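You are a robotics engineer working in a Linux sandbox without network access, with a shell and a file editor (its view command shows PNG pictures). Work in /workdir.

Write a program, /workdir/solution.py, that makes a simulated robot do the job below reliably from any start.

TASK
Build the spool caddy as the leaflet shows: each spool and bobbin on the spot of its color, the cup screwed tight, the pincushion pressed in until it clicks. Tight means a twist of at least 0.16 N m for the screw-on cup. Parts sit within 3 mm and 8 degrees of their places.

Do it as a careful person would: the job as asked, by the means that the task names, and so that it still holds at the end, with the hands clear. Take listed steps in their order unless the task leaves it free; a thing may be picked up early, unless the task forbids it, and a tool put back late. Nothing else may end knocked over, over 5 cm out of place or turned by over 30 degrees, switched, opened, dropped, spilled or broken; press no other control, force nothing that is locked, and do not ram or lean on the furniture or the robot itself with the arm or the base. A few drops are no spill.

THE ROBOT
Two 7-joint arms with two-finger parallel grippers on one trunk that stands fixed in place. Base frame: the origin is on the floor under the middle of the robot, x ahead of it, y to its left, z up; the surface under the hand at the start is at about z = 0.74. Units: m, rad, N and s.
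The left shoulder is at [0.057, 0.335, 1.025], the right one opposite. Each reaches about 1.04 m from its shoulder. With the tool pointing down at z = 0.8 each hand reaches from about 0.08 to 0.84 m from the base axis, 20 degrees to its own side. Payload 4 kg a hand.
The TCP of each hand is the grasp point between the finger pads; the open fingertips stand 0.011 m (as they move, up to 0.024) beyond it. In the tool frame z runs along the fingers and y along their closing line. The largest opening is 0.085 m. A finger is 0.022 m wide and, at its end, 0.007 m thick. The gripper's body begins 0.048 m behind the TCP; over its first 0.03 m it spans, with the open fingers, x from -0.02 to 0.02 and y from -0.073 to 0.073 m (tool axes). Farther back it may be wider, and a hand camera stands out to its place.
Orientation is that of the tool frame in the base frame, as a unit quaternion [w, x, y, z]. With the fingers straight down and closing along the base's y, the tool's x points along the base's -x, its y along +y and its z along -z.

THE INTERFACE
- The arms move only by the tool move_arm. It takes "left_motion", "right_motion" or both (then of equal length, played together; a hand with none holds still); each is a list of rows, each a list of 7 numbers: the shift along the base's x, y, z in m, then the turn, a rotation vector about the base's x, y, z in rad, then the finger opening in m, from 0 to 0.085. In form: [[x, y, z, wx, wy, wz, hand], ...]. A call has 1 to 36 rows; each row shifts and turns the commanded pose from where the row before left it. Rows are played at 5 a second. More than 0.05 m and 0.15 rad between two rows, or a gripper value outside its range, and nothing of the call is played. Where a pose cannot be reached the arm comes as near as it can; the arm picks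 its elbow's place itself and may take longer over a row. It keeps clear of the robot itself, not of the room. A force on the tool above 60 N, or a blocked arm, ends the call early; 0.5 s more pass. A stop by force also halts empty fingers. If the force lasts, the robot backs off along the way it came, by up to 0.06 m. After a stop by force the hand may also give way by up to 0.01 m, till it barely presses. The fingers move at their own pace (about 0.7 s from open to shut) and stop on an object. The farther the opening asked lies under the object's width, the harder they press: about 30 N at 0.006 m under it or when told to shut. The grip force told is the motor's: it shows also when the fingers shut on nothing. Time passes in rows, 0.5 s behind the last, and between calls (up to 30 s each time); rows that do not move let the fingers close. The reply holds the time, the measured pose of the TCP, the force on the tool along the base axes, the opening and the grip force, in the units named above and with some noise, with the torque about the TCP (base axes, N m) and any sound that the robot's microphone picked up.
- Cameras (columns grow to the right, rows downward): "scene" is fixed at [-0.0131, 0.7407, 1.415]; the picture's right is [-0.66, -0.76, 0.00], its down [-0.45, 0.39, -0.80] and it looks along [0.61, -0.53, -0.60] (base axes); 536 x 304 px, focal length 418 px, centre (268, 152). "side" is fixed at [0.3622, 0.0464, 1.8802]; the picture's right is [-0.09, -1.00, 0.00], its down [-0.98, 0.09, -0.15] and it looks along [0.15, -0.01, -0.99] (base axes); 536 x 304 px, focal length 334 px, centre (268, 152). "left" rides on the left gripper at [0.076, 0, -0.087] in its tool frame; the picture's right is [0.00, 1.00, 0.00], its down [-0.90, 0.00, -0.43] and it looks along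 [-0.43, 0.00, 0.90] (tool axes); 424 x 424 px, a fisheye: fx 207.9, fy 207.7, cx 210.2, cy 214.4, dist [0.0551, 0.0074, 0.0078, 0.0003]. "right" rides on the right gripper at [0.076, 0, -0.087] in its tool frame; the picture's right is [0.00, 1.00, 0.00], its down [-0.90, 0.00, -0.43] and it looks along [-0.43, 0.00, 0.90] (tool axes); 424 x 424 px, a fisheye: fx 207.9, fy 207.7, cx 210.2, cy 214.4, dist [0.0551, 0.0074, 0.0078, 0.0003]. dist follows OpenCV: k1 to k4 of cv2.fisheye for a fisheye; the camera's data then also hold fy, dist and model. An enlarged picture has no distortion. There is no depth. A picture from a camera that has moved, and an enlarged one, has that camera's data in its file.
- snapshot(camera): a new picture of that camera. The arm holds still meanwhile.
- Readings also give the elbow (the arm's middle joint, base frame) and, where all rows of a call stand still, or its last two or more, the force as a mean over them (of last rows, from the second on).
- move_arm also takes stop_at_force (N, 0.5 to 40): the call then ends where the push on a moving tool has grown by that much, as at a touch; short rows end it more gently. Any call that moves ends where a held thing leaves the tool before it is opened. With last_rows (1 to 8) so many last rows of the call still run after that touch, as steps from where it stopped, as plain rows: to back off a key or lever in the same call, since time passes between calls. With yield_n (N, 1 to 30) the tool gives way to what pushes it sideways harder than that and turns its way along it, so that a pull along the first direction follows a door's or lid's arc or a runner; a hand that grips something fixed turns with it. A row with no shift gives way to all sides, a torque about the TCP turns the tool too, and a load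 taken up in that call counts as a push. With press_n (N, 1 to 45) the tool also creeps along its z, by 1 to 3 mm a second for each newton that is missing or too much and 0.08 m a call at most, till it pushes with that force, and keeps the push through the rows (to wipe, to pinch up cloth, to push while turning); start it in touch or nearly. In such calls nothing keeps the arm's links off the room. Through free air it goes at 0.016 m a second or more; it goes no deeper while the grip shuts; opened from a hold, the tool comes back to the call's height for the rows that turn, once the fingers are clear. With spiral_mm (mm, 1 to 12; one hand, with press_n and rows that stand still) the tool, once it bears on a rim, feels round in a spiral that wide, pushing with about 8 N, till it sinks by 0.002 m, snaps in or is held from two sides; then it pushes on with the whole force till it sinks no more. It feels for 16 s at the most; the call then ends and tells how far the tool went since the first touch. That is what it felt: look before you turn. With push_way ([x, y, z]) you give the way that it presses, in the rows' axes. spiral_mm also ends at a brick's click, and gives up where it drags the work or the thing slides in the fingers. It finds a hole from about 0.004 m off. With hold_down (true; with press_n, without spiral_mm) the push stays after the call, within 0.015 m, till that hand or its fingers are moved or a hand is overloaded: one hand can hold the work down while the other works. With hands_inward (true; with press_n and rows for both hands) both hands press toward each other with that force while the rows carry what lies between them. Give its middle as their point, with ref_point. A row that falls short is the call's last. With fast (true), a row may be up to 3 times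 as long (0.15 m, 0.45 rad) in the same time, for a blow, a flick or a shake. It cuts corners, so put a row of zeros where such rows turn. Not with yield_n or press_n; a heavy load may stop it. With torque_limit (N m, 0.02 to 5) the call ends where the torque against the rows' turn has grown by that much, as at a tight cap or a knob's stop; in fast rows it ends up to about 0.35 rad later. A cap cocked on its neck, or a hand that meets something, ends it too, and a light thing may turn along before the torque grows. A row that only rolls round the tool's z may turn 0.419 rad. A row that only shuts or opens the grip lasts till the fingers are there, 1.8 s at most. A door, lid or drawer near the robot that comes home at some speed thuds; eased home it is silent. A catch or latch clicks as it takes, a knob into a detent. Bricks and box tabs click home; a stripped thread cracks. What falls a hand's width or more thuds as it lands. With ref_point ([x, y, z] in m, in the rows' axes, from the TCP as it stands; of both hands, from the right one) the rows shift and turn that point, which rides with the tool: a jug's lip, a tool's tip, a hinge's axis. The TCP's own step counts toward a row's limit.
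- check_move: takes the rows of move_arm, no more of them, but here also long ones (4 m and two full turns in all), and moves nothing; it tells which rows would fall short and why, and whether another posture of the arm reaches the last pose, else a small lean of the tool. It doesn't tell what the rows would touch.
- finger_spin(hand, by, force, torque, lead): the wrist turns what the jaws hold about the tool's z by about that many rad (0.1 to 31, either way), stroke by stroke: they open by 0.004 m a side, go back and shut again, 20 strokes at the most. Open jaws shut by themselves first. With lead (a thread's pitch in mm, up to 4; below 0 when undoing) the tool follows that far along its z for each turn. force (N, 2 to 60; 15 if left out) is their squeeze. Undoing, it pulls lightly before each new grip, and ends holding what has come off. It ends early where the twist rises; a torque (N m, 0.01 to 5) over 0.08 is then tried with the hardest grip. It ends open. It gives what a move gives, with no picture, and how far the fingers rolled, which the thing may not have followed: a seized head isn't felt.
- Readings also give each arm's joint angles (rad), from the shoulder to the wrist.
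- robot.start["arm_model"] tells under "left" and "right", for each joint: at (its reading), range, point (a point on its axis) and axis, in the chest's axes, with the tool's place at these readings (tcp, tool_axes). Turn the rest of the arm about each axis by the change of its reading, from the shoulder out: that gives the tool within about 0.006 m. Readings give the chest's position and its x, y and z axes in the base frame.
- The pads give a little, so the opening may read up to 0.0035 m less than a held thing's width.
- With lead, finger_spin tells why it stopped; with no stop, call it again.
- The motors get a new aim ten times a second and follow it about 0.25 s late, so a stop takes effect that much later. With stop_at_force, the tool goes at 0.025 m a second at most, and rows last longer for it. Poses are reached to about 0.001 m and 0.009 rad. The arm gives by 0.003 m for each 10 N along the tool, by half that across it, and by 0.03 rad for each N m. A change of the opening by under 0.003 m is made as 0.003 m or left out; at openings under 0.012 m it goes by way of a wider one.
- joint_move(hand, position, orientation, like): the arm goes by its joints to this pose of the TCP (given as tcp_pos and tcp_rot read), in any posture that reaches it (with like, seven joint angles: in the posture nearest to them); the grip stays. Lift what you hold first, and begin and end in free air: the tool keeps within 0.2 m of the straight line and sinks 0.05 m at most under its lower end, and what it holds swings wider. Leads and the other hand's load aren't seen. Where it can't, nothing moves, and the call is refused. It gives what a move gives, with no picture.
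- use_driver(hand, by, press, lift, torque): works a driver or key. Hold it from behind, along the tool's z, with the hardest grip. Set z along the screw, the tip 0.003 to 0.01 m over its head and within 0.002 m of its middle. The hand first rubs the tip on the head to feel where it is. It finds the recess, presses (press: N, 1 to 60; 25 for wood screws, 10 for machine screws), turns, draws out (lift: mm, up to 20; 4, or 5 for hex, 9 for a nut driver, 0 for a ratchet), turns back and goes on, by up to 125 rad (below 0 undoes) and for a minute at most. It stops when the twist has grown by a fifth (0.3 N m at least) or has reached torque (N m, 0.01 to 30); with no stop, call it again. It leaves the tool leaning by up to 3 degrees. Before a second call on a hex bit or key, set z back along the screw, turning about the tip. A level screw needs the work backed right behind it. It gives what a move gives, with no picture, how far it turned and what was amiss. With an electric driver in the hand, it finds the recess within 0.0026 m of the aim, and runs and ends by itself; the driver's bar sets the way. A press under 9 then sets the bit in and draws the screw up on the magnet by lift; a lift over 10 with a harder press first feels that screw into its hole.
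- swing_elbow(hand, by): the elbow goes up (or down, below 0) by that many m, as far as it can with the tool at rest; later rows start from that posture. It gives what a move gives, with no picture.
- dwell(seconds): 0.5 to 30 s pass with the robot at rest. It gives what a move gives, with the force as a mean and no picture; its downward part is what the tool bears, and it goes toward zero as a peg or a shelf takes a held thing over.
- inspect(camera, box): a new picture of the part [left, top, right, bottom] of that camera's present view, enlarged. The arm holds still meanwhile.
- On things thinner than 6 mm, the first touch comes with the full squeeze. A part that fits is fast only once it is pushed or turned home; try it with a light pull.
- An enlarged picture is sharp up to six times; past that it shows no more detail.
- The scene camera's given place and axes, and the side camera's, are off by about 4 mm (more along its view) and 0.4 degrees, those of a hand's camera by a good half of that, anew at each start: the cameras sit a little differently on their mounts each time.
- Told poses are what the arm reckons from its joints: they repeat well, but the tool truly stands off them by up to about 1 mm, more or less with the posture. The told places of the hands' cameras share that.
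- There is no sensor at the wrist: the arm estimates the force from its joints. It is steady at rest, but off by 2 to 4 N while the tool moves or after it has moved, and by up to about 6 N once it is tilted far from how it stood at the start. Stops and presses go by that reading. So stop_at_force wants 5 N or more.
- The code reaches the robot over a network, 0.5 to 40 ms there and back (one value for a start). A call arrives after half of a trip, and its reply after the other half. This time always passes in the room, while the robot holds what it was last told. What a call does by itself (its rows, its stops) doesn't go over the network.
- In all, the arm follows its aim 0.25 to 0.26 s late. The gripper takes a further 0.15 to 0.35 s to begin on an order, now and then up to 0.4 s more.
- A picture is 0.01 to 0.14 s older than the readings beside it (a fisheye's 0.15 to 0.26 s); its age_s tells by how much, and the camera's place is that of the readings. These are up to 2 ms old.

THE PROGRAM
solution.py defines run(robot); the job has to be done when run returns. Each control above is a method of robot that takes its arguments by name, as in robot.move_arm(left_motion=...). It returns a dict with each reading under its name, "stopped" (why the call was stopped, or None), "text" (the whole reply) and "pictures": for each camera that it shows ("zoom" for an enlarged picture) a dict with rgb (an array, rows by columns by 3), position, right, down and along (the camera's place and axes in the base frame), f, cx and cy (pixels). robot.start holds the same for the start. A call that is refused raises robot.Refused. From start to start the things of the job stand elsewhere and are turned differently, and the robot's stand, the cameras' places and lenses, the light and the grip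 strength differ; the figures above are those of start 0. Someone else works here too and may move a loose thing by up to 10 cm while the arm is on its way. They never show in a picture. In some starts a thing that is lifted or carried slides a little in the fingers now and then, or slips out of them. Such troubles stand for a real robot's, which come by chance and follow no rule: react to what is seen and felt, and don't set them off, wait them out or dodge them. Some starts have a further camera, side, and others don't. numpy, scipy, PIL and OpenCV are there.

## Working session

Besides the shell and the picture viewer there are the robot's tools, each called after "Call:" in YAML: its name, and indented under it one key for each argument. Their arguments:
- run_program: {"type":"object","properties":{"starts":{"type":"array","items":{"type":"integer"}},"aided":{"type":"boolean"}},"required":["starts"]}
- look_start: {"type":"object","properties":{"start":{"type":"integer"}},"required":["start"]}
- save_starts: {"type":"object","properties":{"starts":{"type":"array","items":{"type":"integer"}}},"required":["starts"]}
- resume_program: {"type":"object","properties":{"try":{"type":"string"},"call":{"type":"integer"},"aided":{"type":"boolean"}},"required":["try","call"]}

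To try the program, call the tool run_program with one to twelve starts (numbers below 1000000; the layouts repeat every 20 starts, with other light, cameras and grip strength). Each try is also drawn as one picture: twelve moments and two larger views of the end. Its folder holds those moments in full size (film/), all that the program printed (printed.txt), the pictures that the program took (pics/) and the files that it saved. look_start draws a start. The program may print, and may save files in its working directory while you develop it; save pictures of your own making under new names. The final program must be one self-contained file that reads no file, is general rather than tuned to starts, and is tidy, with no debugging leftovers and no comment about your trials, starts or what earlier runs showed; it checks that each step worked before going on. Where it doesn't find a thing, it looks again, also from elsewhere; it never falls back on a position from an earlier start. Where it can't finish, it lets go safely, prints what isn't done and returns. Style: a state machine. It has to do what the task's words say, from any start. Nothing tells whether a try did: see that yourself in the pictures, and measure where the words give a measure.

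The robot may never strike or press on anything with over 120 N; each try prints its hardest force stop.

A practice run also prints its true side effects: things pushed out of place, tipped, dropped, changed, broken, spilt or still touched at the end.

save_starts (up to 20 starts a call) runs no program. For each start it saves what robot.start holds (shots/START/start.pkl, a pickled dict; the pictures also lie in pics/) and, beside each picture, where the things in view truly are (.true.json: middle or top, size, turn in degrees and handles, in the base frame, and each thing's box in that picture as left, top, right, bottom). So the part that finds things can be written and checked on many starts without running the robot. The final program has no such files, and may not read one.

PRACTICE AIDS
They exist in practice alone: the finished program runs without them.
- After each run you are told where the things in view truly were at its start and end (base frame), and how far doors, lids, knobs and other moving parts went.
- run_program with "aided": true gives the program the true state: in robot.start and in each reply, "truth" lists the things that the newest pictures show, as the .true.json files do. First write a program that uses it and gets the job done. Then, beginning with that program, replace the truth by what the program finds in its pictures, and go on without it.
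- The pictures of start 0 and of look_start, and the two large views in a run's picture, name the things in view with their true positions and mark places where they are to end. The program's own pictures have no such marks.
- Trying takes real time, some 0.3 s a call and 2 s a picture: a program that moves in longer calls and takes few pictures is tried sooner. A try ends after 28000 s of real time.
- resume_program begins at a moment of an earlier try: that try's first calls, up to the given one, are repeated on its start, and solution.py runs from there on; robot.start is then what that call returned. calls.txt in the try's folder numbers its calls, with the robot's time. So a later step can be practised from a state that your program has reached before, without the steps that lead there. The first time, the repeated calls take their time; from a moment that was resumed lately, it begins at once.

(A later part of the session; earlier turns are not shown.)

```bash
cd /workdir && cat src/c_measure* src/d_a_shape* src/d_hand*
```

```text
# ---------------------------------------------------------------- measuring things by their edges

SEEN, WELL_SEEN = 0.3, 0.55     # shares of a thing's edges that are found


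def contours(thing, eye):
    """Points on the edges that this eye sees of the thing, and their directions, in its own frame."""
    kind = thing.kind
    eye = (eye - thing.foot) @ thing.frame()
    circles = [(height * MM * UP, radius * MM) for radius, height in kind.rims]
    points, ways = [], []
    for middle, radius in circles + (thing.discs() if kind in (BASE, DECK) else []):
        around = np.linspace(0, 2 * np.pi, int(np.clip(7 * radius / MM, 18, 40)), endpoint=False)
        points.append(middle + radius * level(around))
        ways.append(level(around + np.pi / 2))
    if not kind.profile:
        return np.concatenate(points), np.concatenate(ways)
    radii, heights = np.array(kind.profile).T * MM
    stations = np.arange(heights[0] + MM, heights[-1], max(np.ptp(heights) / 24, 1.5 * MM))[:, None]
    widths, wider = (np.interp(stations + rise, heights, radii) for rise in (0, 1e-5))
    slopes = (wider - widths) / 1e-5
    cosines = (widths + slopes * (eye[2] - stations)) / (math.hypot(*eye[:2]) + 1e-9)
    grazed = (np.abs(cosines[:, 0]) < 0.9) & (kind is not CUSHION)     # its lobes have no steady outline
    for side in (-1, 1):
        out = level(heading_of(eye) + side * np.arccos(cosines[grazed, 0]))
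        points.append(widths[grazed] * out + stations[grazed] * UP)
        ways.append(unit(slopes[grazed] * out + UP))
    points, ways = np.concatenate(points), np.concatenate(ways)
    sights = points[:, None] + unit(eye - points)[:, None] * np.arange(1, 100, 1.5)[:, None] * MM
    solid = np.interp(sights[..., 2], heights, radii, left=0, right=0) - 0.2 * MM
    seen = (np.hypot(sights[..., 0], sights[..., 1]) > solid).all(1) & (points[:, 2] >= thing.sunk)
    return points[seen], ways[seen]


def sample(image, pixels):
    pixels = pixels.astype(np.float32)
    return cv2.remap(image, pixels[..., 0], pixels[..., 1], cv2.INTER_LINEAR, borderMode=cv2.BORDER_REPLICATE)


def shades(view, blur):
    return cv2.GaussianBlur(np.sqrt(view.rgb / np.float32(view.rgb.mean())), (0, 0), blur)


def edge_tensor(view, blur):
    image = shades(view, blur)
    gx, gy = (cv2.Sobel(image, cv2.CV_32F, *order) * blur / 8 for order in ((1, 0), (0, 1)))
    return np.stack([dot(gx, gx), dot(gx, gy), dot(gy, gy)], -1)


def edge_support(tensor, pixels, normals):
    """For each set of pixels: how much edge runs through them across their normals."""
    tensor, (nx, ny) = sample(tensor, pixels), normals.T
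    across = dot(tensor, np.stack([nx * nx, 2 * nx * ny, ny * ny], -1))
    along = tensor[..., 0] + tensor[..., 2] - across
    return ((across - along) / (across + along + 0.03 ** 2)).mean(-1)


def nearest_edges(image, pixels, normals, reach):
    """How far along each normal the strongest edge lies, and how steep it is."""
    steps = np.arange(-reach - 1.5, reach + 1.6, 0.5)
    lines = pixels[:, None] + steps[:, None] * normals[:, None]
    aside = normals[:, None, ::-1] * [1, -1]
    shade = sum(sample(image, lines + k * aside) for k in (-2, 0, 2)) / 3
    slope = np.linalg.norm(shade[:, 4:] - shade[:, :-4], axis=-1) / 2
    before, here, after = slope[:, :-2], slope[:, 1:-1], slope[:, 2:]
    peaks = here * (here >= before) * (here > after) * (1 - 0.4 * np.abs(steps[3:-3]) / reach)
    best = np.arange(len(pixels)), peaks.argmax(1)
    bend = np.minimum(before[best] - 2 * here[best] + after[best], -1e-9)
    offsets = steps[3:-3][best[1]] + np.clip(0.25 * (before[best] - after[best]) / bend, -0.5, 0.5)
    return offsets, peaks[best]


@dataclass
class Measurement:
    thing: Thing
    quality: float      # share of the expected edges that are there
    view: View
    points: np.ndarray  # the edges that were found: in the thing's frame, in the picture, and their normals
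    pixels: np.ndarray
    normals: np.ndarray


class Fit:
    """Lays a thing's edges on those of an enlarged picture.

    Each freedom is a shift and a turn about the pivot by which the thing is likely to be off.
    It is searched through to 2.5 times that size.
    """

    def __init__(self, view, thing, freedoms, pivot):
        self.view, self.thing, self.freedoms, self.pivot = view, thing, np.array(freedoms), pivot
        self.image, self.tensors = shades(view, 1.0), {}

    def moved(self, amounts):
        motion = amounts @ self.freedoms
        return self.thing.moved(motion[:3], turn(motion[3:]), self.pivot)

    def outline(self, amounts):
        """The edge points that are in the picture, their pixels, their normals and how the freedoms move them."""
        view, guess = self.view, self.moved(amounts)
        points, ways = contours(guess, view.place)
        pixels = view.project(guess.point(points))
        normals = unit(view.project(guess.point(points + 1e-4 * ways)) - pixels)[:, ::-1] * [1, -1]
        slopes = np.array([view.project(self.moved(amounts + 0.1 * step).point(points)) - pixels
                           for step in np.eye(len(amounts))]) * 10
        inside = ((pixels > 3) & (pixels < view.rgb.shape[0] - 4)).all(1)
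        if inside.sum() < 20:
            raise Trouble(f"the {self.thing} is out of the picture")
        return points[inside], pixels[inside], normals[inside], slopes[:, inside]

    def candidates(self, amounts, span, most, keep):
        """The best peaks of edge support in a grid of at most so many trials round these amounts."""
        _, pixels, normals, slopes = self.outline(amounts)
        sweeps, step = span * np.percentile(np.abs(dot(slopes, normals)), 80, axis=1), 2.0
        while np.prod(2 * np.round(sweeps / step) + 1) > most:
            step *= 1.1
        counts = np.round(sweeps / step)
        cells = grid(*[np.arange(-count, count + 1) for count in counts])
        trials, blur = cells * span / np.maximum(counts, 1), round(min(0.6 * step, 5), 1)
        if blur not in self.tensors:
            self.tensors[blur] = edge_tensor(self.view, blur)
        support = edge_support(self.tensors[blur], pixels + np.tensordot(trials, slopes, 1), normals)
        support -= 0.004 * dot(trials, trials)
        for _ in range(keep):
            best = np.argmax(support)
            support[np.abs(cells - cells[best]).max(1) < 1.5] = -np.inf
            yield amounts + trials[best]

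    def refined(self, amounts):
        """Least squares from these amounts on: (merit, measurement)."""
        amounts = next(self.candidates(amounts, 0.3, 400, 1))
        for reach in (4, 3, 2):
            points, pixels, normals, slopes = self.outline(amounts)
            offsets, steepness = nearest_edges(self.image, pixels, normals, reach)
            pulls, change = dot(slopes, normals).T, np.zeros(len(amounts))
            for _ in range(6):
                misses = offsets - pulls @ change
                weights = ramp(steepness, 0.004, 0.02) / (1 + (misses / 0.7) ** 2) / 1.5 ** 2
                change = np.linalg.solve(pulls.T @ (weights[:, None] * pulls) + np.eye(len(amounts)),
                                         pulls.T @ (weights * offsets) - amounts)
            amounts = amounts + change
        good = (np.abs(misses) < 1.5) & (steepness > 0.008)
        found = Measurement(self.moved(amounts), good.mean(), self.view, points[good],
                            (pixels + offsets[:, None] * normals)[good], normals[good])
        return found.quality - 0.008 * amounts @ amounts, found

    def best(self):
        unmoved = np.zeros(len(self.freedoms))
        starts = [unmoved, *self.candidates(unmoved, 2.5, 20000, 6)]
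        return max(map(self.refined, starts), key=lambda result: result[0])[1]


def shift(way, size):
    return np.concatenate([size * MM * np.asarray(way, float), np.zeros(3)])


def spin(axis, size):
    return np.concatenate([np.zeros(3), size * np.asarray(axis, float)])


def measure_standing(view, thing, doubt, height_doubt, turn_doubt=0.04):
    """Measures a thing that stands or lies within about 2.5 times the doubts (mm, rad) of its place."""
    kind, pivot = thing.kind, thing.point(thing.kind.middle * UP)
    freedoms = [shift(X, doubt), shift(Y, doubt), shift(UP, height_doubt)]
    if kind in (BASE, DECK):
        freedoms.append(spin(UP, 0.015 * doubt))
    elif thing.sunk and kind is PIN:
        pivot = thing.foot + thing.sunk / 2 * UP
        freedoms += [spin(X, 0.04), spin(Y, 0.04)]
    elif not thing.upright:
        freedoms.append(spin(UP, turn_doubt))
        if kind not in TWO_ENDED:
            freedoms.append(spin(level(heading_of(thing.axis) + np.pi / 2), 0.06))
    return Fit(view, thing, freedoms, pivot).best()


def measure_held(view, thing, pads, closing):
    """Measures a thing between the pads: first as if it had slid a little, then as if it had slid far."""
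    pivot = thing.foot + thing.axis * dot(pads - thing.foot, thing.axis)
    for scale in (1, 2.5):
        freedoms = [shift(thing.axis, 4 * scale), shift(np.cross(closing, thing.axis), scale), shift(closing, 0.7),
                    spin(UP if thing.kind is DECK else closing, 0.035 * scale)]
        found = Fit(view, thing, freedoms, pivot).best()
        if found.quality > WELL_SEEN:
            break
    return found


def camera_mount(measurements):
    """How a hand's camera sits, from measurements of the base with the hand turned differently.

    Returns the mount's shift and turn, and the base.
    """
    base = measurements[0].thing
    doubts = np.concatenate([[0.01, 0.01, 0.0003, 0.1], [0.003] * 3, [0.005] * 3,
                             np.tile([0.0003] * 3 + [0.0007] * 3, len(measurements))])

    def standing(x):
        return replace(base, foot=np.array([*base.foot[:2], TABLE]) + x[:3], yaw=base.yaw + x[3], axis=UP)

    def misses(scaled):
        x = scaled * doubts
        return np.concatenate([scaled] + [
            dot(m.view.remount(x[4:10] + own).project(standing(x).point(m.points)) - m.pixels, m.normals) / 0.6
            for m, own in zip(measurements, x[10:].reshape(-1, 6))])

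    x = least_squares(misses, np.zeros(len(doubts))).x * doubts
    return x[4:10], standing(x)


def hand_balls(opening):
    """The hand as balls (x, y, z, radius) in the tool frame."""
    half, tip = opening / 2 / MM, fingertip(opening) / MM
    finger = [(x, half + 3.2, tip - 4.5, 4.5) for x in (-7, 0, 7)]
    finger += [(x, half + 6.5, tip - back, 7) for x in (-5, 5) for back in (16, 28)]
    for share in (0, 0.5, 1):
        finger.append((0, (1 - share) * (half + 14) + share * 60, (1 - share) * (tip - 46) - share * 75, 14))
        finger += [(x, (1 - share) * (half + 7) + share * 14, (1 - share) * (tip - 46) - share * 62, 7)
                   for x in (-13, 13)]
    body = [(0, 0, -78, 30), (0, 0, -135, 44), (0, 0, -215, 50), (0, 0, -300, 56), (-42, 0, -98, 21),
            (80, 0, -97, 22), (55, -24, -149, 27), (55, 24, -149, 27)]
    return np.array(finger + [(x, -y, z, r) for x, y, z, r in finger] + body) * MM


class Hand:
    """One arm with its gripper and its camera."""

    UPPER_ARM, FOREARM, SPAN, WRIST_TO_TCP = 0.4208, 0.3143, 0.718, 0.3095
    CAMERA_AT = np.array([0.076, 0.0, -0.087])

    def __init__(self, robot, name, readings):
        self.robot, self.name, self.readings = robot, name, readings
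        self.side = 1 if name == "left" else -1
        self.shoulder = np.array([0.06, 0.33 * self.side, readings["chest position"][2]])
        self.opening = 0.085
        self.load = None    # the held part in the tool frame
        self.mount = np.zeros(6)
        self.strained = False   # it did not get where it was sent
        self.lens = robot.start["pictures"][name]
        self.lens_axes = self.tool_axes().T @ camera_axes(self.lens)
        self.pose, self.axes = self.measured(), self.tool_axes()

    def read(self, what):
        return np.array(self.readings[f"{self.name}_{what}"], float)

    def tool_axes(self):
        w, x, y, z = self.read("tcp_rot")
        return Rotation.from_quat([x, y, z, w]).as_matrix()

    def measured(self):
        """The pose as read, with the heading counted along the wrist's range of turning."""
        at, axes = self.read("tcp_pos"), self.tool_axes()
        forearm = at - self.WRIST_TO_TCP * axes[:, 2] - self.read("elbow")
        rough = heading_of(forearm) - self.side * self.read("joint angles")[6]
        heading = rough + wrap(math.atan2(axes[0, 1], -axes[1, 1]) - rough)
        return np.array([*at, heading, math.atan2(axes[2, 0], -axes[2, 2])])

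    def bearing(self, place):
        return heading_of(place - self.shoulder)

    def elbow_and_wrist(self, poses):
        """Both from the shoulder, with the elbow as high as it goes."""
        wrist = poses[..., :3] - self.WRIST_TO_TCP * frames(poses)[..., 2] - self.shoulder
        span, way = np.linalg.norm(wrist, axis=-1, keepdims=True), unit(wrist)
        along = (self.UPPER_ARM ** 2 - self.FOREARM ** 2 + span ** 2) / (2 * span)
        rise = np.sqrt(np.maximum(self.UPPER_ARM ** 2 - along ** 2, 0))
        return way * along + unit(UP - way * way[..., 2:]) * rise, wrist

    def ease(self, poses):
        """Room left to the nearest joint limit or singular posture: below 0 a pose is not used."""
        axes = frames(poses)
        elbow, wrist = self.elbow_and_wrist(poses)
        span, forearm = np.linalg.norm(wrist, axis=-1), unit(wrist - elbow)
        hinge = unit(np.cross(axes[..., 2], forearm))
        bend = np.arccos(np.clip(dot(forearm, axes[..., 2]), -1, 1))
        twist = np.arccos(np.clip(dot(hinge, unit(np.cross(wrist, UP))), -1, 1))
        roll = np.arccos(np.clip(dot(hinge, axes[..., 1]), -1, 1))
        forward, outward = (wrist + self.shoulder)[..., 0], self.side * (wrist + self.shoulder)[..., 1]
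        across = np.minimum(self.side * poses[..., 1], outward) + 0.3
        past_trunk = np.maximum(forward - 0.22, outward - 0.3)
        return np.min([10 * (self.SPAN - span), 10 * (span - 0.28), 10 * across, 10 * past_trunk,
                       bend - 0.35, 1.9 - bend, 1.7 - twist, 2.6 - roll], axis=0)

    def within_reach(self, poses):
        """The poses, drawn in towards the shoulder as far as they have to be."""
        wrist = self.elbow_and_wrist(poses)[1]
        out = np.linalg.norm(wrist[..., :2], axis=-1, keepdims=True)
        excess = np.maximum(out - np.sqrt(self.SPAN ** 2 - wrist[..., 2:] ** 2), 0)
        return poses - excess / out * np.concatenate([wrist[..., :2], 0 * wrist], -1)

    def balls(self):
        balls = hand_balls(max(self.opening, float(self.read("opening"))))
        return balls if self.load is None else np.vstack([balls, load_balls(self.load)])

    def grips(self, kind):
        return 0.6 * kind.grip_width < self.read("opening") / MM < kind.grip_width + 4 and self.read("grip_force") > 8

    def holding(self):
        """The held part as it stands now."""
        return self.load.moved(self.read("tcp_pos"), self.tool_axes(), np.zeros(3))

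    def call(self, control, **arguments):
        reply = getattr(self.robot, control)(**arguments)
        self.readings.update(reply, heard=self.readings["heard"] + (reply.get("heard") or ""))
        return reply

    def follow_readings(self):
        self.pose, self.axes = self.measured(), self.tool_axes()

    def move(self, *waypoints, opening=None, step=0.045, rest=1, **stops):
        """Goes through the waypoints in straight lines; returns why it was stopped, or None."""
        if opening is not None:
            self.opening = float(np.clip(opening, 0, 0.085))
        path = through([self.pose, *waypoints, *[waypoints[-1]] * rest], step, 0.14)
        path[:, :3] = path[0, :3] + (path[:, :3] - path[0, :3]).round(4)
        rows, axes = [], self.axes
        for shift, aim in zip(np.diff(path[:, :3], axis=0), frames(path[1:])):
            spin = Rotation.from_matrix(aim @ axes.T).as_rotvec()
            spin = spin.round(3) * (np.linalg.norm(spin) > 0.001)
            rows.append([*shift.round(4).tolist(), *spin.tolist(), self.opening])
            axes = turn(spin) @ axes
        for first in range(0, len(rows), 36):
            reply = self.call("move_arm", **{f"{self.name}_motion": rows[first:first + 36]}, **stops)
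            if reply["stopped"] or "press_n" in stops:
                self.follow_readings()
                return reply["stopped"]
        self.pose, self.axes = path[-1], axes
        return None

    def go(self, *waypoints, **options):
        """A move through free air, which has to arrive."""
        stopped = self.move(*waypoints, **options)
        if stopped:
            self.strained = "blocked" in stopped
            raise Trouble(f"the {self.name} arm {stopped.split(';')[0]}")
        off = self.measured() - self.pose
        if np.linalg.norm(off[:3]) > 1.3 * MM or np.linalg.norm(off[3:]) > 0.012:
            self.follow_readings()
        else:
            self.pose = self.pose + 0.3 * np.array([*off[:3], 0, 0])
        if np.linalg.norm(off[:3]) > 20 * MM or np.linalg.norm(off[3:]) > 0.1:
            self.strained = True
            raise Trouble(f"the {self.name} arm fell short of its pose")

    def raise_elbow(self):
        missing = self.shoulder[2] + self.elbow_and_wrist(self.pose)[0][2] - self.read("elbow")[2]
        if missing > 0.02:
            self.call("swing_elbow", hand=self.name, by=float(missing))

    def posture(self):
        return {key: self.read(name).tolist()
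                for key, name in (("position", "tcp_pos"), ("orientation", "tcp_rot"), ("like", "joint angles"))}

    def unwind(self, posture):
        """Goes by its joints from high over the table to a posture that it has had before."""
        self.strained = False
        self.move(at_height(self.pose, max(self.pose[2], posture["position"][2])))
        self.call("joint_move", hand=self.name, **posture)
        self.follow_readings()

    def look(self):
        return View(self.robot.snapshot(camera=self.name)["pictures"][self.name], self.mount)

    def expected_view(self):
        """The camera as it stands now, without taking a picture."""
        axes = self.tool_axes()
        right, down, along = (axes @ self.lens_axes).T
        position = self.read("tcp_pos") + axes @ self.CAMERA_AT
        return View({**self.lens, "position": position, "right": right, "down": down, "along": along},
                    self.mount)

    def zoom(self, points):
        """An enlarged picture that holds these points."""
        pixels = self.expected_view().project(points)
        size = self.lens["rgb"].shape[0]
        half = int(np.clip(np.ptp(pixels, axis=0).max() / 2 + 8, size / 12, size / 2))
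        u, v = np.clip((pixels.min(0) + pixels.max(0)) / 2, half, size - half).astype(int).tolist()
        reply = self.robot.inspect(camera=self.name, box=[u - half, v - half, u + half, v + half])
        return View(reply["pictures"]["zoom"], self.mount)
```

```bash
cd /workdir && cat src/e_plan* src/f_scene*
```

```text
# ---------------------------------------------------------------- keeping clear and choosing grips

TILTS = (0.0, 0.12, 0.25, 0.4, 0.55, 0.7, 0.85, -0.2, -0.4)
STEEP_TILTS = np.arange(-0.6, 1.25, 0.1)
HEADINGS = np.linspace(-2.55, 2.55, 35)
TRAVEL_GAP, WORK_GAP, LIFT, MAY_BE_MOVED = 20 * MM, 3 * MM, 70 * MM, 0.1
DETOUR = 6              # the cost of putting a part down and taking it again
NOTHING = np.array([9, 9, 0, 0])


def posts(thing):
    """The thing as upright posts (x, y, radius, top) that stand on the table."""
    kind = thing.kind
    if kind is LEAFLET:
        spread = grid(np.linspace(0.1, 1, 7), np.linspace(-0.198, 0.198, 17))
        own = np.column_stack([spread[:, :1] * LEAFLET_SLOPE + spread[:, 1:] * [0, 1, 0] + 0.025 * UP,
                               np.full(len(spread), 0.02)])
    elif kind is RACK:
        own = np.array([(x, 0, RACK.height * MM, 0.028) for x in np.linspace(-0.07, 0.07, 7)])
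    elif kind is BASE:
        own = np.array([(0, 0, k.height * MM, k.radius * MM) for k in (BASE, ROD)])
    elif kind is DECK:
        own = np.array([(0, 0, DECK_PLATE, DECK.radius * MM), (0, 0, DECK.height * MM, DECK.grip_width / 2 * MM)]
                       + [(*(middle + BOBBIN.entry * MM * UP), 2.5 * MM) for middle, _ in spots(DECK)])
    else:
        own = np.array([(0, 0, height * MM, kind.radius * MM) for height in np.linspace(0, kind.height, 4)])
    at = thing.point(own[:, :3])
    return np.column_stack([at[:, :2], own[:, 3], at[:, 2] + own[:, 3] * math.hypot(*thing.axis[:2])])


def load_balls(thing):
    """A held thing as balls, from its place in the tool frame."""
    kind = thing.kind
    size = min(kind.radius, kind.height / 2) * MM
    rims = [ring(kind.radius * MM - size, height, 1 if size == kind.radius * MM else 10)
            for height in np.linspace(size / 2, kind.height * MM - size, 3)]
    centres = thing.point(np.concatenate(rims))
    return np.column_stack([centres, np.full(len(centres), size)])


def ball_gaps(poses, balls, obstacles):
    """Level and upright distances from each ball's centre to each obstacle, for each pose."""
    centres = poses[..., None, :3] + balls[:, :3] @ frames(poses).swapaxes(-1, -2)
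    apart = np.linalg.norm(centres[..., None, :2] - obstacles[:, :2], axis=-1) - obstacles[:, 2]
    return np.maximum(apart, 0), centres[..., None, 2] - obstacles[:, 3]


def clearance(poses, balls, obstacles):
    apart, above = ball_gaps(poses, balls, obstacles)
    return (np.hypot(apart, np.maximum(above, 0)) - balls[:, 3:]).min((-1, -2))


def clear_height(poses, balls, obstacles, gap=TRAVEL_GAP):
    """The lowest height of the TCP at which each pose keeps this gap to everything."""
    apart, above = ball_gaps(poses, balls, np.vstack([obstacles, [0, 0, 9, TABLE]]))
    room = (balls[:, 3:] + gap) ** 2 - apart ** 2
    return poses[..., 2] + np.where(room > 0, np.sqrt(np.abs(room)) - above, -1).max((-1, -2))


def at_height(poses, height):
    raised = np.array(poses, float)
    raised[..., 2] = height
    return raised


def grip_spot(thing):
    """Where the lowest corners of the fingertips go for a grip."""
    kind = thing.kind
    if thing.upright:
        return thing.foot + kind.tips_at * MM * UP
    spot = thing.point((kind.tips_at * MM if kind is PIN else kind.middle) * UP)
    return at_height(spot, max(spot[2] - 10 * MM, thing.bottom + 0.7 * MM))


def grip_poses(thing, headings, tilt):
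    """The hand on a part. A tilted hand takes it with the low corners of its pads."""
    poses = np.zeros(np.shape(headings) + (5,))
    poses[..., 3], poses[..., 4] = headings, tilt
    axes, corner = frames(poses), np.clip(16 * tilt, -7, 7) * MM
    poses[..., :3] = (grip_spot(thing) + (11 * MM - abs(corner)) * abs(math.sin(tilt)) * UP + corner * axes[..., 0]
                      - fingertip(thing.kind.grip_width * MM) * axes[..., 2])
    return poses


def upright_tilt(load):
    """The tilt of the hand at which its load is upright."""
    return math.atan2(load.axis[0], -load.axis[2])


def put_poses(load, foot, headings):
    """The poses in which the load stands upright on this place."""
    poses = np.zeros(np.shape(headings) + (5,))
    poses[..., 3], poses[..., 4] = headings, upright_tilt(load)
    poses[..., :3] = foot - frames(poses) @ load.foot
    return poses


def in_tool_frame(thing, position, axes):
    return thing.moved(-position, axes.T, position)


def open_to(kind):
    """The opening with which the fingers go round a part."""
    return (kind.grip_width + (10 if kind in (PIN, DECK, BOBBIN) else 14)) * MM


def above(poses, balls, obstacles):
    """The poses, raised until the hand is free to travel."""
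    return at_height(poses, np.maximum(clear_height(poses, balls, obstacles), poses[..., 2] + LIFT))


def pose_costs(hand, poses, thing, obstacles):
    """How awkward each pose on a part is, with the way down to it; infinite where it won't do."""
    costs = np.full(len(poses), np.inf)
    usable = hand.ease(poses) > 0
    poses, balls = poses[usable], hand_balls(open_to(thing.kind))
    if not len(poses):
        return costs
    near = np.vstack([obstacles[np.linalg.norm(obstacles[:, :2] - thing.foot[:2], axis=1) < 0.4], NOTHING])
    gap = clearance(poses, balls, np.vstack([near[near[:, 3] > thing.bottom + 2 * MM], NOTHING]))
    gap[clear_height(poses, balls, near, 0.5 * MM) > poses[:, 2]] = 0
    top = np.maximum(above(poses, balls, near)[:, 2], poses[:, 2] + thing.kind.entry * MM + TRAVEL_GAP)
    ease = np.minimum(hand.ease(poses), hand.ease(at_height(poses, top)))
    costs[usable] = np.where((ease > 0) & (gap > WORK_GAP),
                             ramp(ease, 0.7, 0) ** 2 + 3 * ramp(gap, 18 * MM, 0) ** 2 + 1.2 * np.abs(poses[:, 4])
                             + 0.03 * np.abs(poses[:, 3] - hand.bearing(thing.foot)), np.inf)
    return costs


def crossing(hand, goal, obstacles):
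    """The lowest way over everything to a pose; the hand straightens up for it where it has to."""
    start, balls = hand.pose, hand.balls()
    upright = np.array([1, 1, 1, 1, 0])
    for corners in ([start, goal], [start, start * upright, goal * upright, goal]):
        line = straight = through(corners, 0.015, 0.14)
        for _ in range(2):
            needed = clear_height(line, balls, obstacles)
            if (line[:, 2] < needed).any():
                line = at_height(straight, np.maximum(straight[:, 2], needed.max()))
            line = hand.within_reach(line)
        if hand.ease(line).min() > -0.1:
            break
    return line


def viewpoint(hand, pose, thing, obstacles):
    """A place over the pose from which the camera sees the thing at a slant, past the fingers."""
    balls = hand.balls()
    poses = above(pose - np.arange(0, 0.15, 0.015)[:, None] * [*level(pose[3]), 0, 0], balls, obstacles)
    poses[:, 2] = np.maximum.accumulate(poses[:, 2])
    costs = np.linspace(0, 0.3, len(poses)) + 20 * np.maximum(-hand.ease(poses), 0)
    balls = balls[balls[:, 2] > -0.045]
    for i, axes in enumerate(frames(poses)):
        sights = (hull_points(thing) - poses[i, :3]) @ axes - hand.CAMERA_AT
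        to_balls = balls[:, :3] - hand.CAMERA_AT
        beside = np.linalg.norm(np.cross(unit(sights)[:, None], to_balls), axis=-1) - balls[:, 3]
        slant = np.linalg.norm((axes @ unit(sights.mean(0)))[:2])
        hidden = np.maximum(ramp(beside.min(1), 6 * MM, 0), ramp(unit(sights) @ hand.lens_axes[:, 2], 0.72, 0.6))
        costs[i] += 3 * hidden.mean() + ramp(slant, 0.28, 0.1)
    return poses[np.argmin(costs)]


def plan_look(hand, place, distance, side, obstacles):
    """The cost and the pose of a look at a place, from about this far off and with about this heading."""
    poses = grid([0], [0], [0], hand.bearing(place) + HEADINGS[::2], np.arange(-0.2, 0.9, 0.2))
    poses[:, :3] = place - frames(poses) @ [0.03, 0, distance]
    rise = np.maximum(clear_height(poses, hand.balls(), obstacles) - poses[:, 2], 0)
    poses[:, 2] += rise
    costs = (np.abs(poses[:, 3] - hand.bearing(place) - side) / 2 + np.abs(poses[:, 4]) + 10 * rise
             + 30 * np.maximum(0.2 - hand.ease(poses), 0))
    return costs.min(), hand.within_reach(poses[np.argmin(costs)])


@dataclass
class Plan:
    cost: float
    hand: Hand
    stance: Thing       # the part, with that end as its foot which is to go down
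    pick: np.ndarray
    goal: Thing


def ways_to_grip(hand, thing):
    """Runs of poses that all hold the thing alike, each with the thing as it is taken."""
    bearing = hand.bearing(thing.foot)
    if abs(thing.axis[2]) > 0.9:
        return [(thing, grip_poses(thing, bearing + HEADINGS, tilt))
                for tilt in (TILTS if thing.upright else STEEP_TILTS)]
    ends = [thing]
    if thing.kind in TWO_ENDED:
        ends.append(replace(thing, foot=thing.point(thing.kind.height * MM * UP), axis=-thing.axis))
    return [(end, grip_poses(end, [bearing + wrap(heading_of(way) - bearing)], tilt))
            for end in ends for way in (end.axis, -end.axis) for tilt in STEEP_TILTS]


def plan_transfer(hands, thing, goals, obstacles):
    """The least awkward grip that takes the thing to one of the goals, or else nearer to upright; or None."""
    options = []
    for hand in hands:
        for stance, picks in ways_to_grip(hand, thing):
            costs = pose_costs(hand, picks, stance, obstacles)
            if not np.isfinite(costs).any():
                continue
            load = in_tool_frame(stance, picks[0, :3], frames(picks[0]))
            tilt = upright_tilt(load)
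            left_over = abs(tilt - np.clip(tilt, -0.45, 1.1)) * (thing.kind is not PIN)
            options.append(Plan(costs.min() + DETOUR + 5 * left_over, hand, stance, picks[np.argmin(costs)], goals[0]))
            for goal in goals:
                puts = put_poses(load, goal.foot, hand.bearing(goal.foot) + HEADINGS)
                total = (costs[:, None] + pose_costs(hand, puts, goal, obstacles)
                         + turning_costs(thing, goal, puts[:, 3] - picks[:, 3:4])).min(1)
                options.append(Plan(total.min(), hand, stance, picks[np.argmin(total)], goal))
    return min(options, key=lambda plan: plan.cost, default=None)


def turning_costs(thing, goal, turns):
    return 0.03 * np.abs(turns) + 0.8 * np.abs(wrap(thing.yaw + turns - goal.yaw)) * (thing.kind is DECK)


def plan_put(hand, goal, obstacles):
    """The least awkward pose in which the held part stands on the goal's place, or None."""
    puts = put_poses(hand.load, goal.foot, hand.bearing(goal.foot) + np.linspace(*HEADINGS[[0, -1]], 171))
    costs = pose_costs(hand, puts, goal, obstacles) + turning_costs(hand.holding(), goal, puts[:, 3] - hand.pose[3])
    return puts[np.argmin(costs)] if np.isfinite(costs.min()) else None


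def plan_set_down(hand, places, obstacles):
    """A pose that has the held part on one of the places, as nearly upright as can be. A pin is laid flat."""
    load, options = hand.load, []
    wanted = upright_tilt(load)
    if load.kind is PIN:
        wanted -= math.copysign(np.pi / 2, wanted + 0.4)
    for place in places:
        for tilt in np.clip(wanted, *STEEP_TILTS[[0, -1]]) * np.array([1, 0.85, 0.7, 0.5, 0.2]):
            poses = grid([0], [0], [0], hand.bearing(place) + HEADINGS, [tilt])
            poses[:, :3] = place - frames(poses) @ load.point(load.kind.middle * UP)
            sample = load.moved(poses[0, :3], frames(poses[0]), np.zeros(3))
            poses[:, 2] = np.maximum(poses[:, 2] + TABLE - sample.bottom,
                                     clear_height(poses, hand_balls(open_to(load.kind)), [NOTHING], MM))
            costs = pose_costs(hand, poses, replace(load, foot=place, axis=UP), obstacles) + 5 * abs(tilt - wanted)
            options.append((costs.min(), poses[np.argmin(costs)]))
    cost, pose = min(options, key=lambda option: option[0])
    if not np.isfinite(cost):
        raise Trouble("there is no room to put it down")
    return pose


def plan_strokes(hands, part, obstacles):
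    """The hand and the longest run of its poses round a part on the rod, by rising heading."""
    runs = []
    for hand in hands:
        for tilt in TILTS:
            poses = grip_poses(part, hand.bearing(part.foot) + HEADINGS, tilt)
            costs = pose_costs(hand, poses, part, obstacles)
            edges = np.flatnonzero(np.diff(np.concatenate([[0], costs < 1.9 + 1.2 * abs(tilt), [0]])))
            runs += [(min(last - first, 24) - 8 * costs[first:last].min(), hand, poses[first:last])
                     for first, last in edges.reshape(-1, 2) if last - first > 3]
    if not runs:
        raise Trouble(f"there is no room to turn the {part}")
    return max(runs, key=lambda run: run[0])[1:]


# ---------------------------------------------------------------- the map of the table

class Scene:
    """Where everything stands, and where each part belongs."""

    def __init__(self):
        self.leaflet, self.base, self.rack = Thing(LEAFLET), Thing(BASE), Thing(RACK)
        self.column, self.deck = Thing(COLUMN, "walnut"), Thing(DECK)
        self.cup, self.cushion = Thing(CUP, "yellow"), Thing(CUSHION, "red")
        self.pins, self.spools, self.bobbins = ([Thing(kind, colour) for colour in COLOURS]
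                                                for kind in (PIN, SPOOL, BOBBIN))
        self.steps = [self.pins, self.spools, [self.column], [self.deck], self.bobbins, [self.cup], [self.cushion]]
        self.parts = [part for step in self.steps for part in step]
        self.things = [self.leaflet, self.base, self.rack, *self.parts]
        self.racked = set(self.pins)

    def standing(self):
        return [thing for thing in self.things if thing.foot is not None]

    def on_table(self):
        """The things that stand on the table by themselves, as far as the map knows."""
        return [thing for thing in self.standing() if thing.upright and abs(thing.foot[2] - TABLE) < 3 * MM
                and not (thing.held or thing.lost)]

    def seat(self, part):
        """The part as it stands in the finished caddy."""
        kind = part.kind
        if kind in (PIN, SPOOL, BOBBIN):
            carrier = self.deck if kind is BOBBIN else self.base
            foot = carrier.point(spots(carrier.kind)[COLOURS.index(part.colour)][0])
        else:
            stack = [BASE, COLUMN, DECK, CUP, CUSHION]
            foot = self.base.foot + sum(below.height for below in stack[:stack.index(kind)]) * MM * UP
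        sunk = kind.entry * MM if kind in (PIN, CUSHION) else 0
        return replace(part, foot=foot - sunk * UP, axis=UP, yaw=self.base.yaw + DECK_TURN, sunk=sunk)

    def seats(self, part):
        """The seats that are open to a part: any free hole will do for a pin."""
        return [self.seat(twin) for twin in (self.pins if part.kind is PIN and not part.fitted else [part])
                if twin is part or not twin.fitted]

    def assign(self, part, seat):
        """Gives a pin this hole, in exchange with the pin that was meant for it."""
        for pin in self.pins:
            if part.kind is PIN and pin.colour == seat.colour:
                pin.colour, part.colour = part.colour, seat.colour

    def set_fitted(self, part, fitted):
        part.fitted = fitted
        self.base.spooled = tuple(spool.colour for spool in self.spools if spool.fitted)

    def landmark(self, part):
        """What the part is aimed at."""
        if part.kind is PIN:
            return Thing(HOLE, foot=self.seat(part).foot + PIN.entry * MM * UP)
        if part.kind is SPOOL:
            return self.seat(Thing(PIN, part.colour))
        return {BOBBIN: self.deck, CUSHION: self.cup}.get(part.kind) or Thing(ROD, foot=self.base.foot)

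    def move_base(self, to):
        """Takes the base to a new place on the map, with all that is on it."""
        foot, spin = self.base.foot, turn(wrap(to.yaw - self.base.yaw) * UP)
        for thing in self.things:
            if thing.fitted or thing is self.base:
                thing.take_place_of(thing.moved((to.foot - foot) * [1, 1, 0], spin, foot))

    def shift_base(self, by):
        self.move_base(replace(self.base, foot=self.base.foot + by))

    def move_rack(self, to):
        """Takes the rack to a new place on the map, with its pins."""
        yaw = self.rack.yaw + wrap(2 * (to.yaw - self.rack.yaw)) / 2
        self.rack.take_place_of(replace(to, yaw=yaw))
        for pin in self.racked:
            pin.take_place_of(self.slot(pin))

    def slot(self, pin):
        """The pin as it stands in the rack."""
        own = np.array([(self.pins.index(pin) - 2) * RACK_PITCH, 0, (RACK.height - PIN.entry) * MM])
        return replace(pin, foot=self.rack.point(own), axis=UP, sunk=PIN.entry * MM)

    def found(self, thing, at):
        """Enters a lost thing where it was found."""
        if thing is self.base:
            self.move_base(at)
        elif thing is self.rack:
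            self.move_rack(at)
        else:
            thing.take_place_of(at)
        thing.lost = False
        for seat in self.seats(thing) if thing in self.parts else []:
            if thing.upright and np.linalg.norm(thing.foot - seat.foot) < (4 + thing.kind.proud) * MM:
                self.assign(thing, seat)
                self.set_fitted(thing, True)

    def homes(self, thing):
        """The seats and slots into which a lost part may have dropped."""
        if thing not in self.parts or thing.foot is None:
            return []
        homes = [replace(seat, foot=seat.foot + thing.kind.proud * MM * UP, yaw=thing.yaw) for seat in self.seats(thing)]
        if thing.kind is PIN and self.rack.foot is not None:
            homes.append(self.slot(thing))
        return [home for home in homes if np.linalg.norm((home.foot - thing.foot)[:2]) < 25 * MM]

    def floor(self, places):
        """The height of what a thing would lie on at each place."""
        plates = np.vstack([[0, 0, 9, TABLE]] + [posts(thing) for thing in (self.base, self.rack, self.deck)
                                                 if not (thing.lost or thing.held)])
        plates = plates[plates[:, 2] > 25 * MM]
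        return ((np.linalg.norm(places[:, None] - plates[:, :2], axis=-1) < plates[:, 2]) * plates[:, 3]).max(1)

    def cover_all_but(self, sought, picture):
        """Covers what the map accounts for, but leaves open the tops on which a small part may lie."""
        for thing in self.standing():
            if thing.lost or thing.held or (thing.fitted and sought is self.base):
                continue
            if thing.kind not in (BASE, DECK, RACK) or sought.kind not in (PIN, SPOOL, BOBBIN):
                picture.cover(hull_points(thing))
            elif thing.kind is not RACK and sought.kind is not PIN:
                middle, radius = spots(thing.kind)[COLOURS.index(sought.colour)]
                picture.cover(thing.point(ring(radius + MM, 0, 12, middle)))

    def obstacles(self, but=None, margin=0.0):
        """Posts for everything else; those of loose things are widened by the margin."""
        return np.vstack([NOTHING] + [posts(thing) + [0, 0, 0 if thing.fitted or thing is self.leaflet else margin, 0]
                                      for thing in self.standing() if thing is not but and not thing.held])

    def free_places(self):
        """A few clear patches of table that both hands reach."""
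        places = grid(np.arange(0.42, 0.71, 0.035), np.arange(-0.28, 0.29, 0.035), [TABLE])
        obstacles = self.obstacles()
        room = (np.linalg.norm(places[:, None, :2] - obstacles[:, :2], axis=-1) - obstacles[:, 2]).min(1)
        merits = np.minimum(room, 0.1) - 0.1 * np.linalg.norm(places[:, :2] - [0.55, 0], axis=1)
        chosen = []
        for i in np.argsort(-merits):
            if len(chosen) < 4 and all(np.linalg.norm(places[i] - place) > 0.06 for place in chosen):
                chosen.append(places[i])
        return chosen
```

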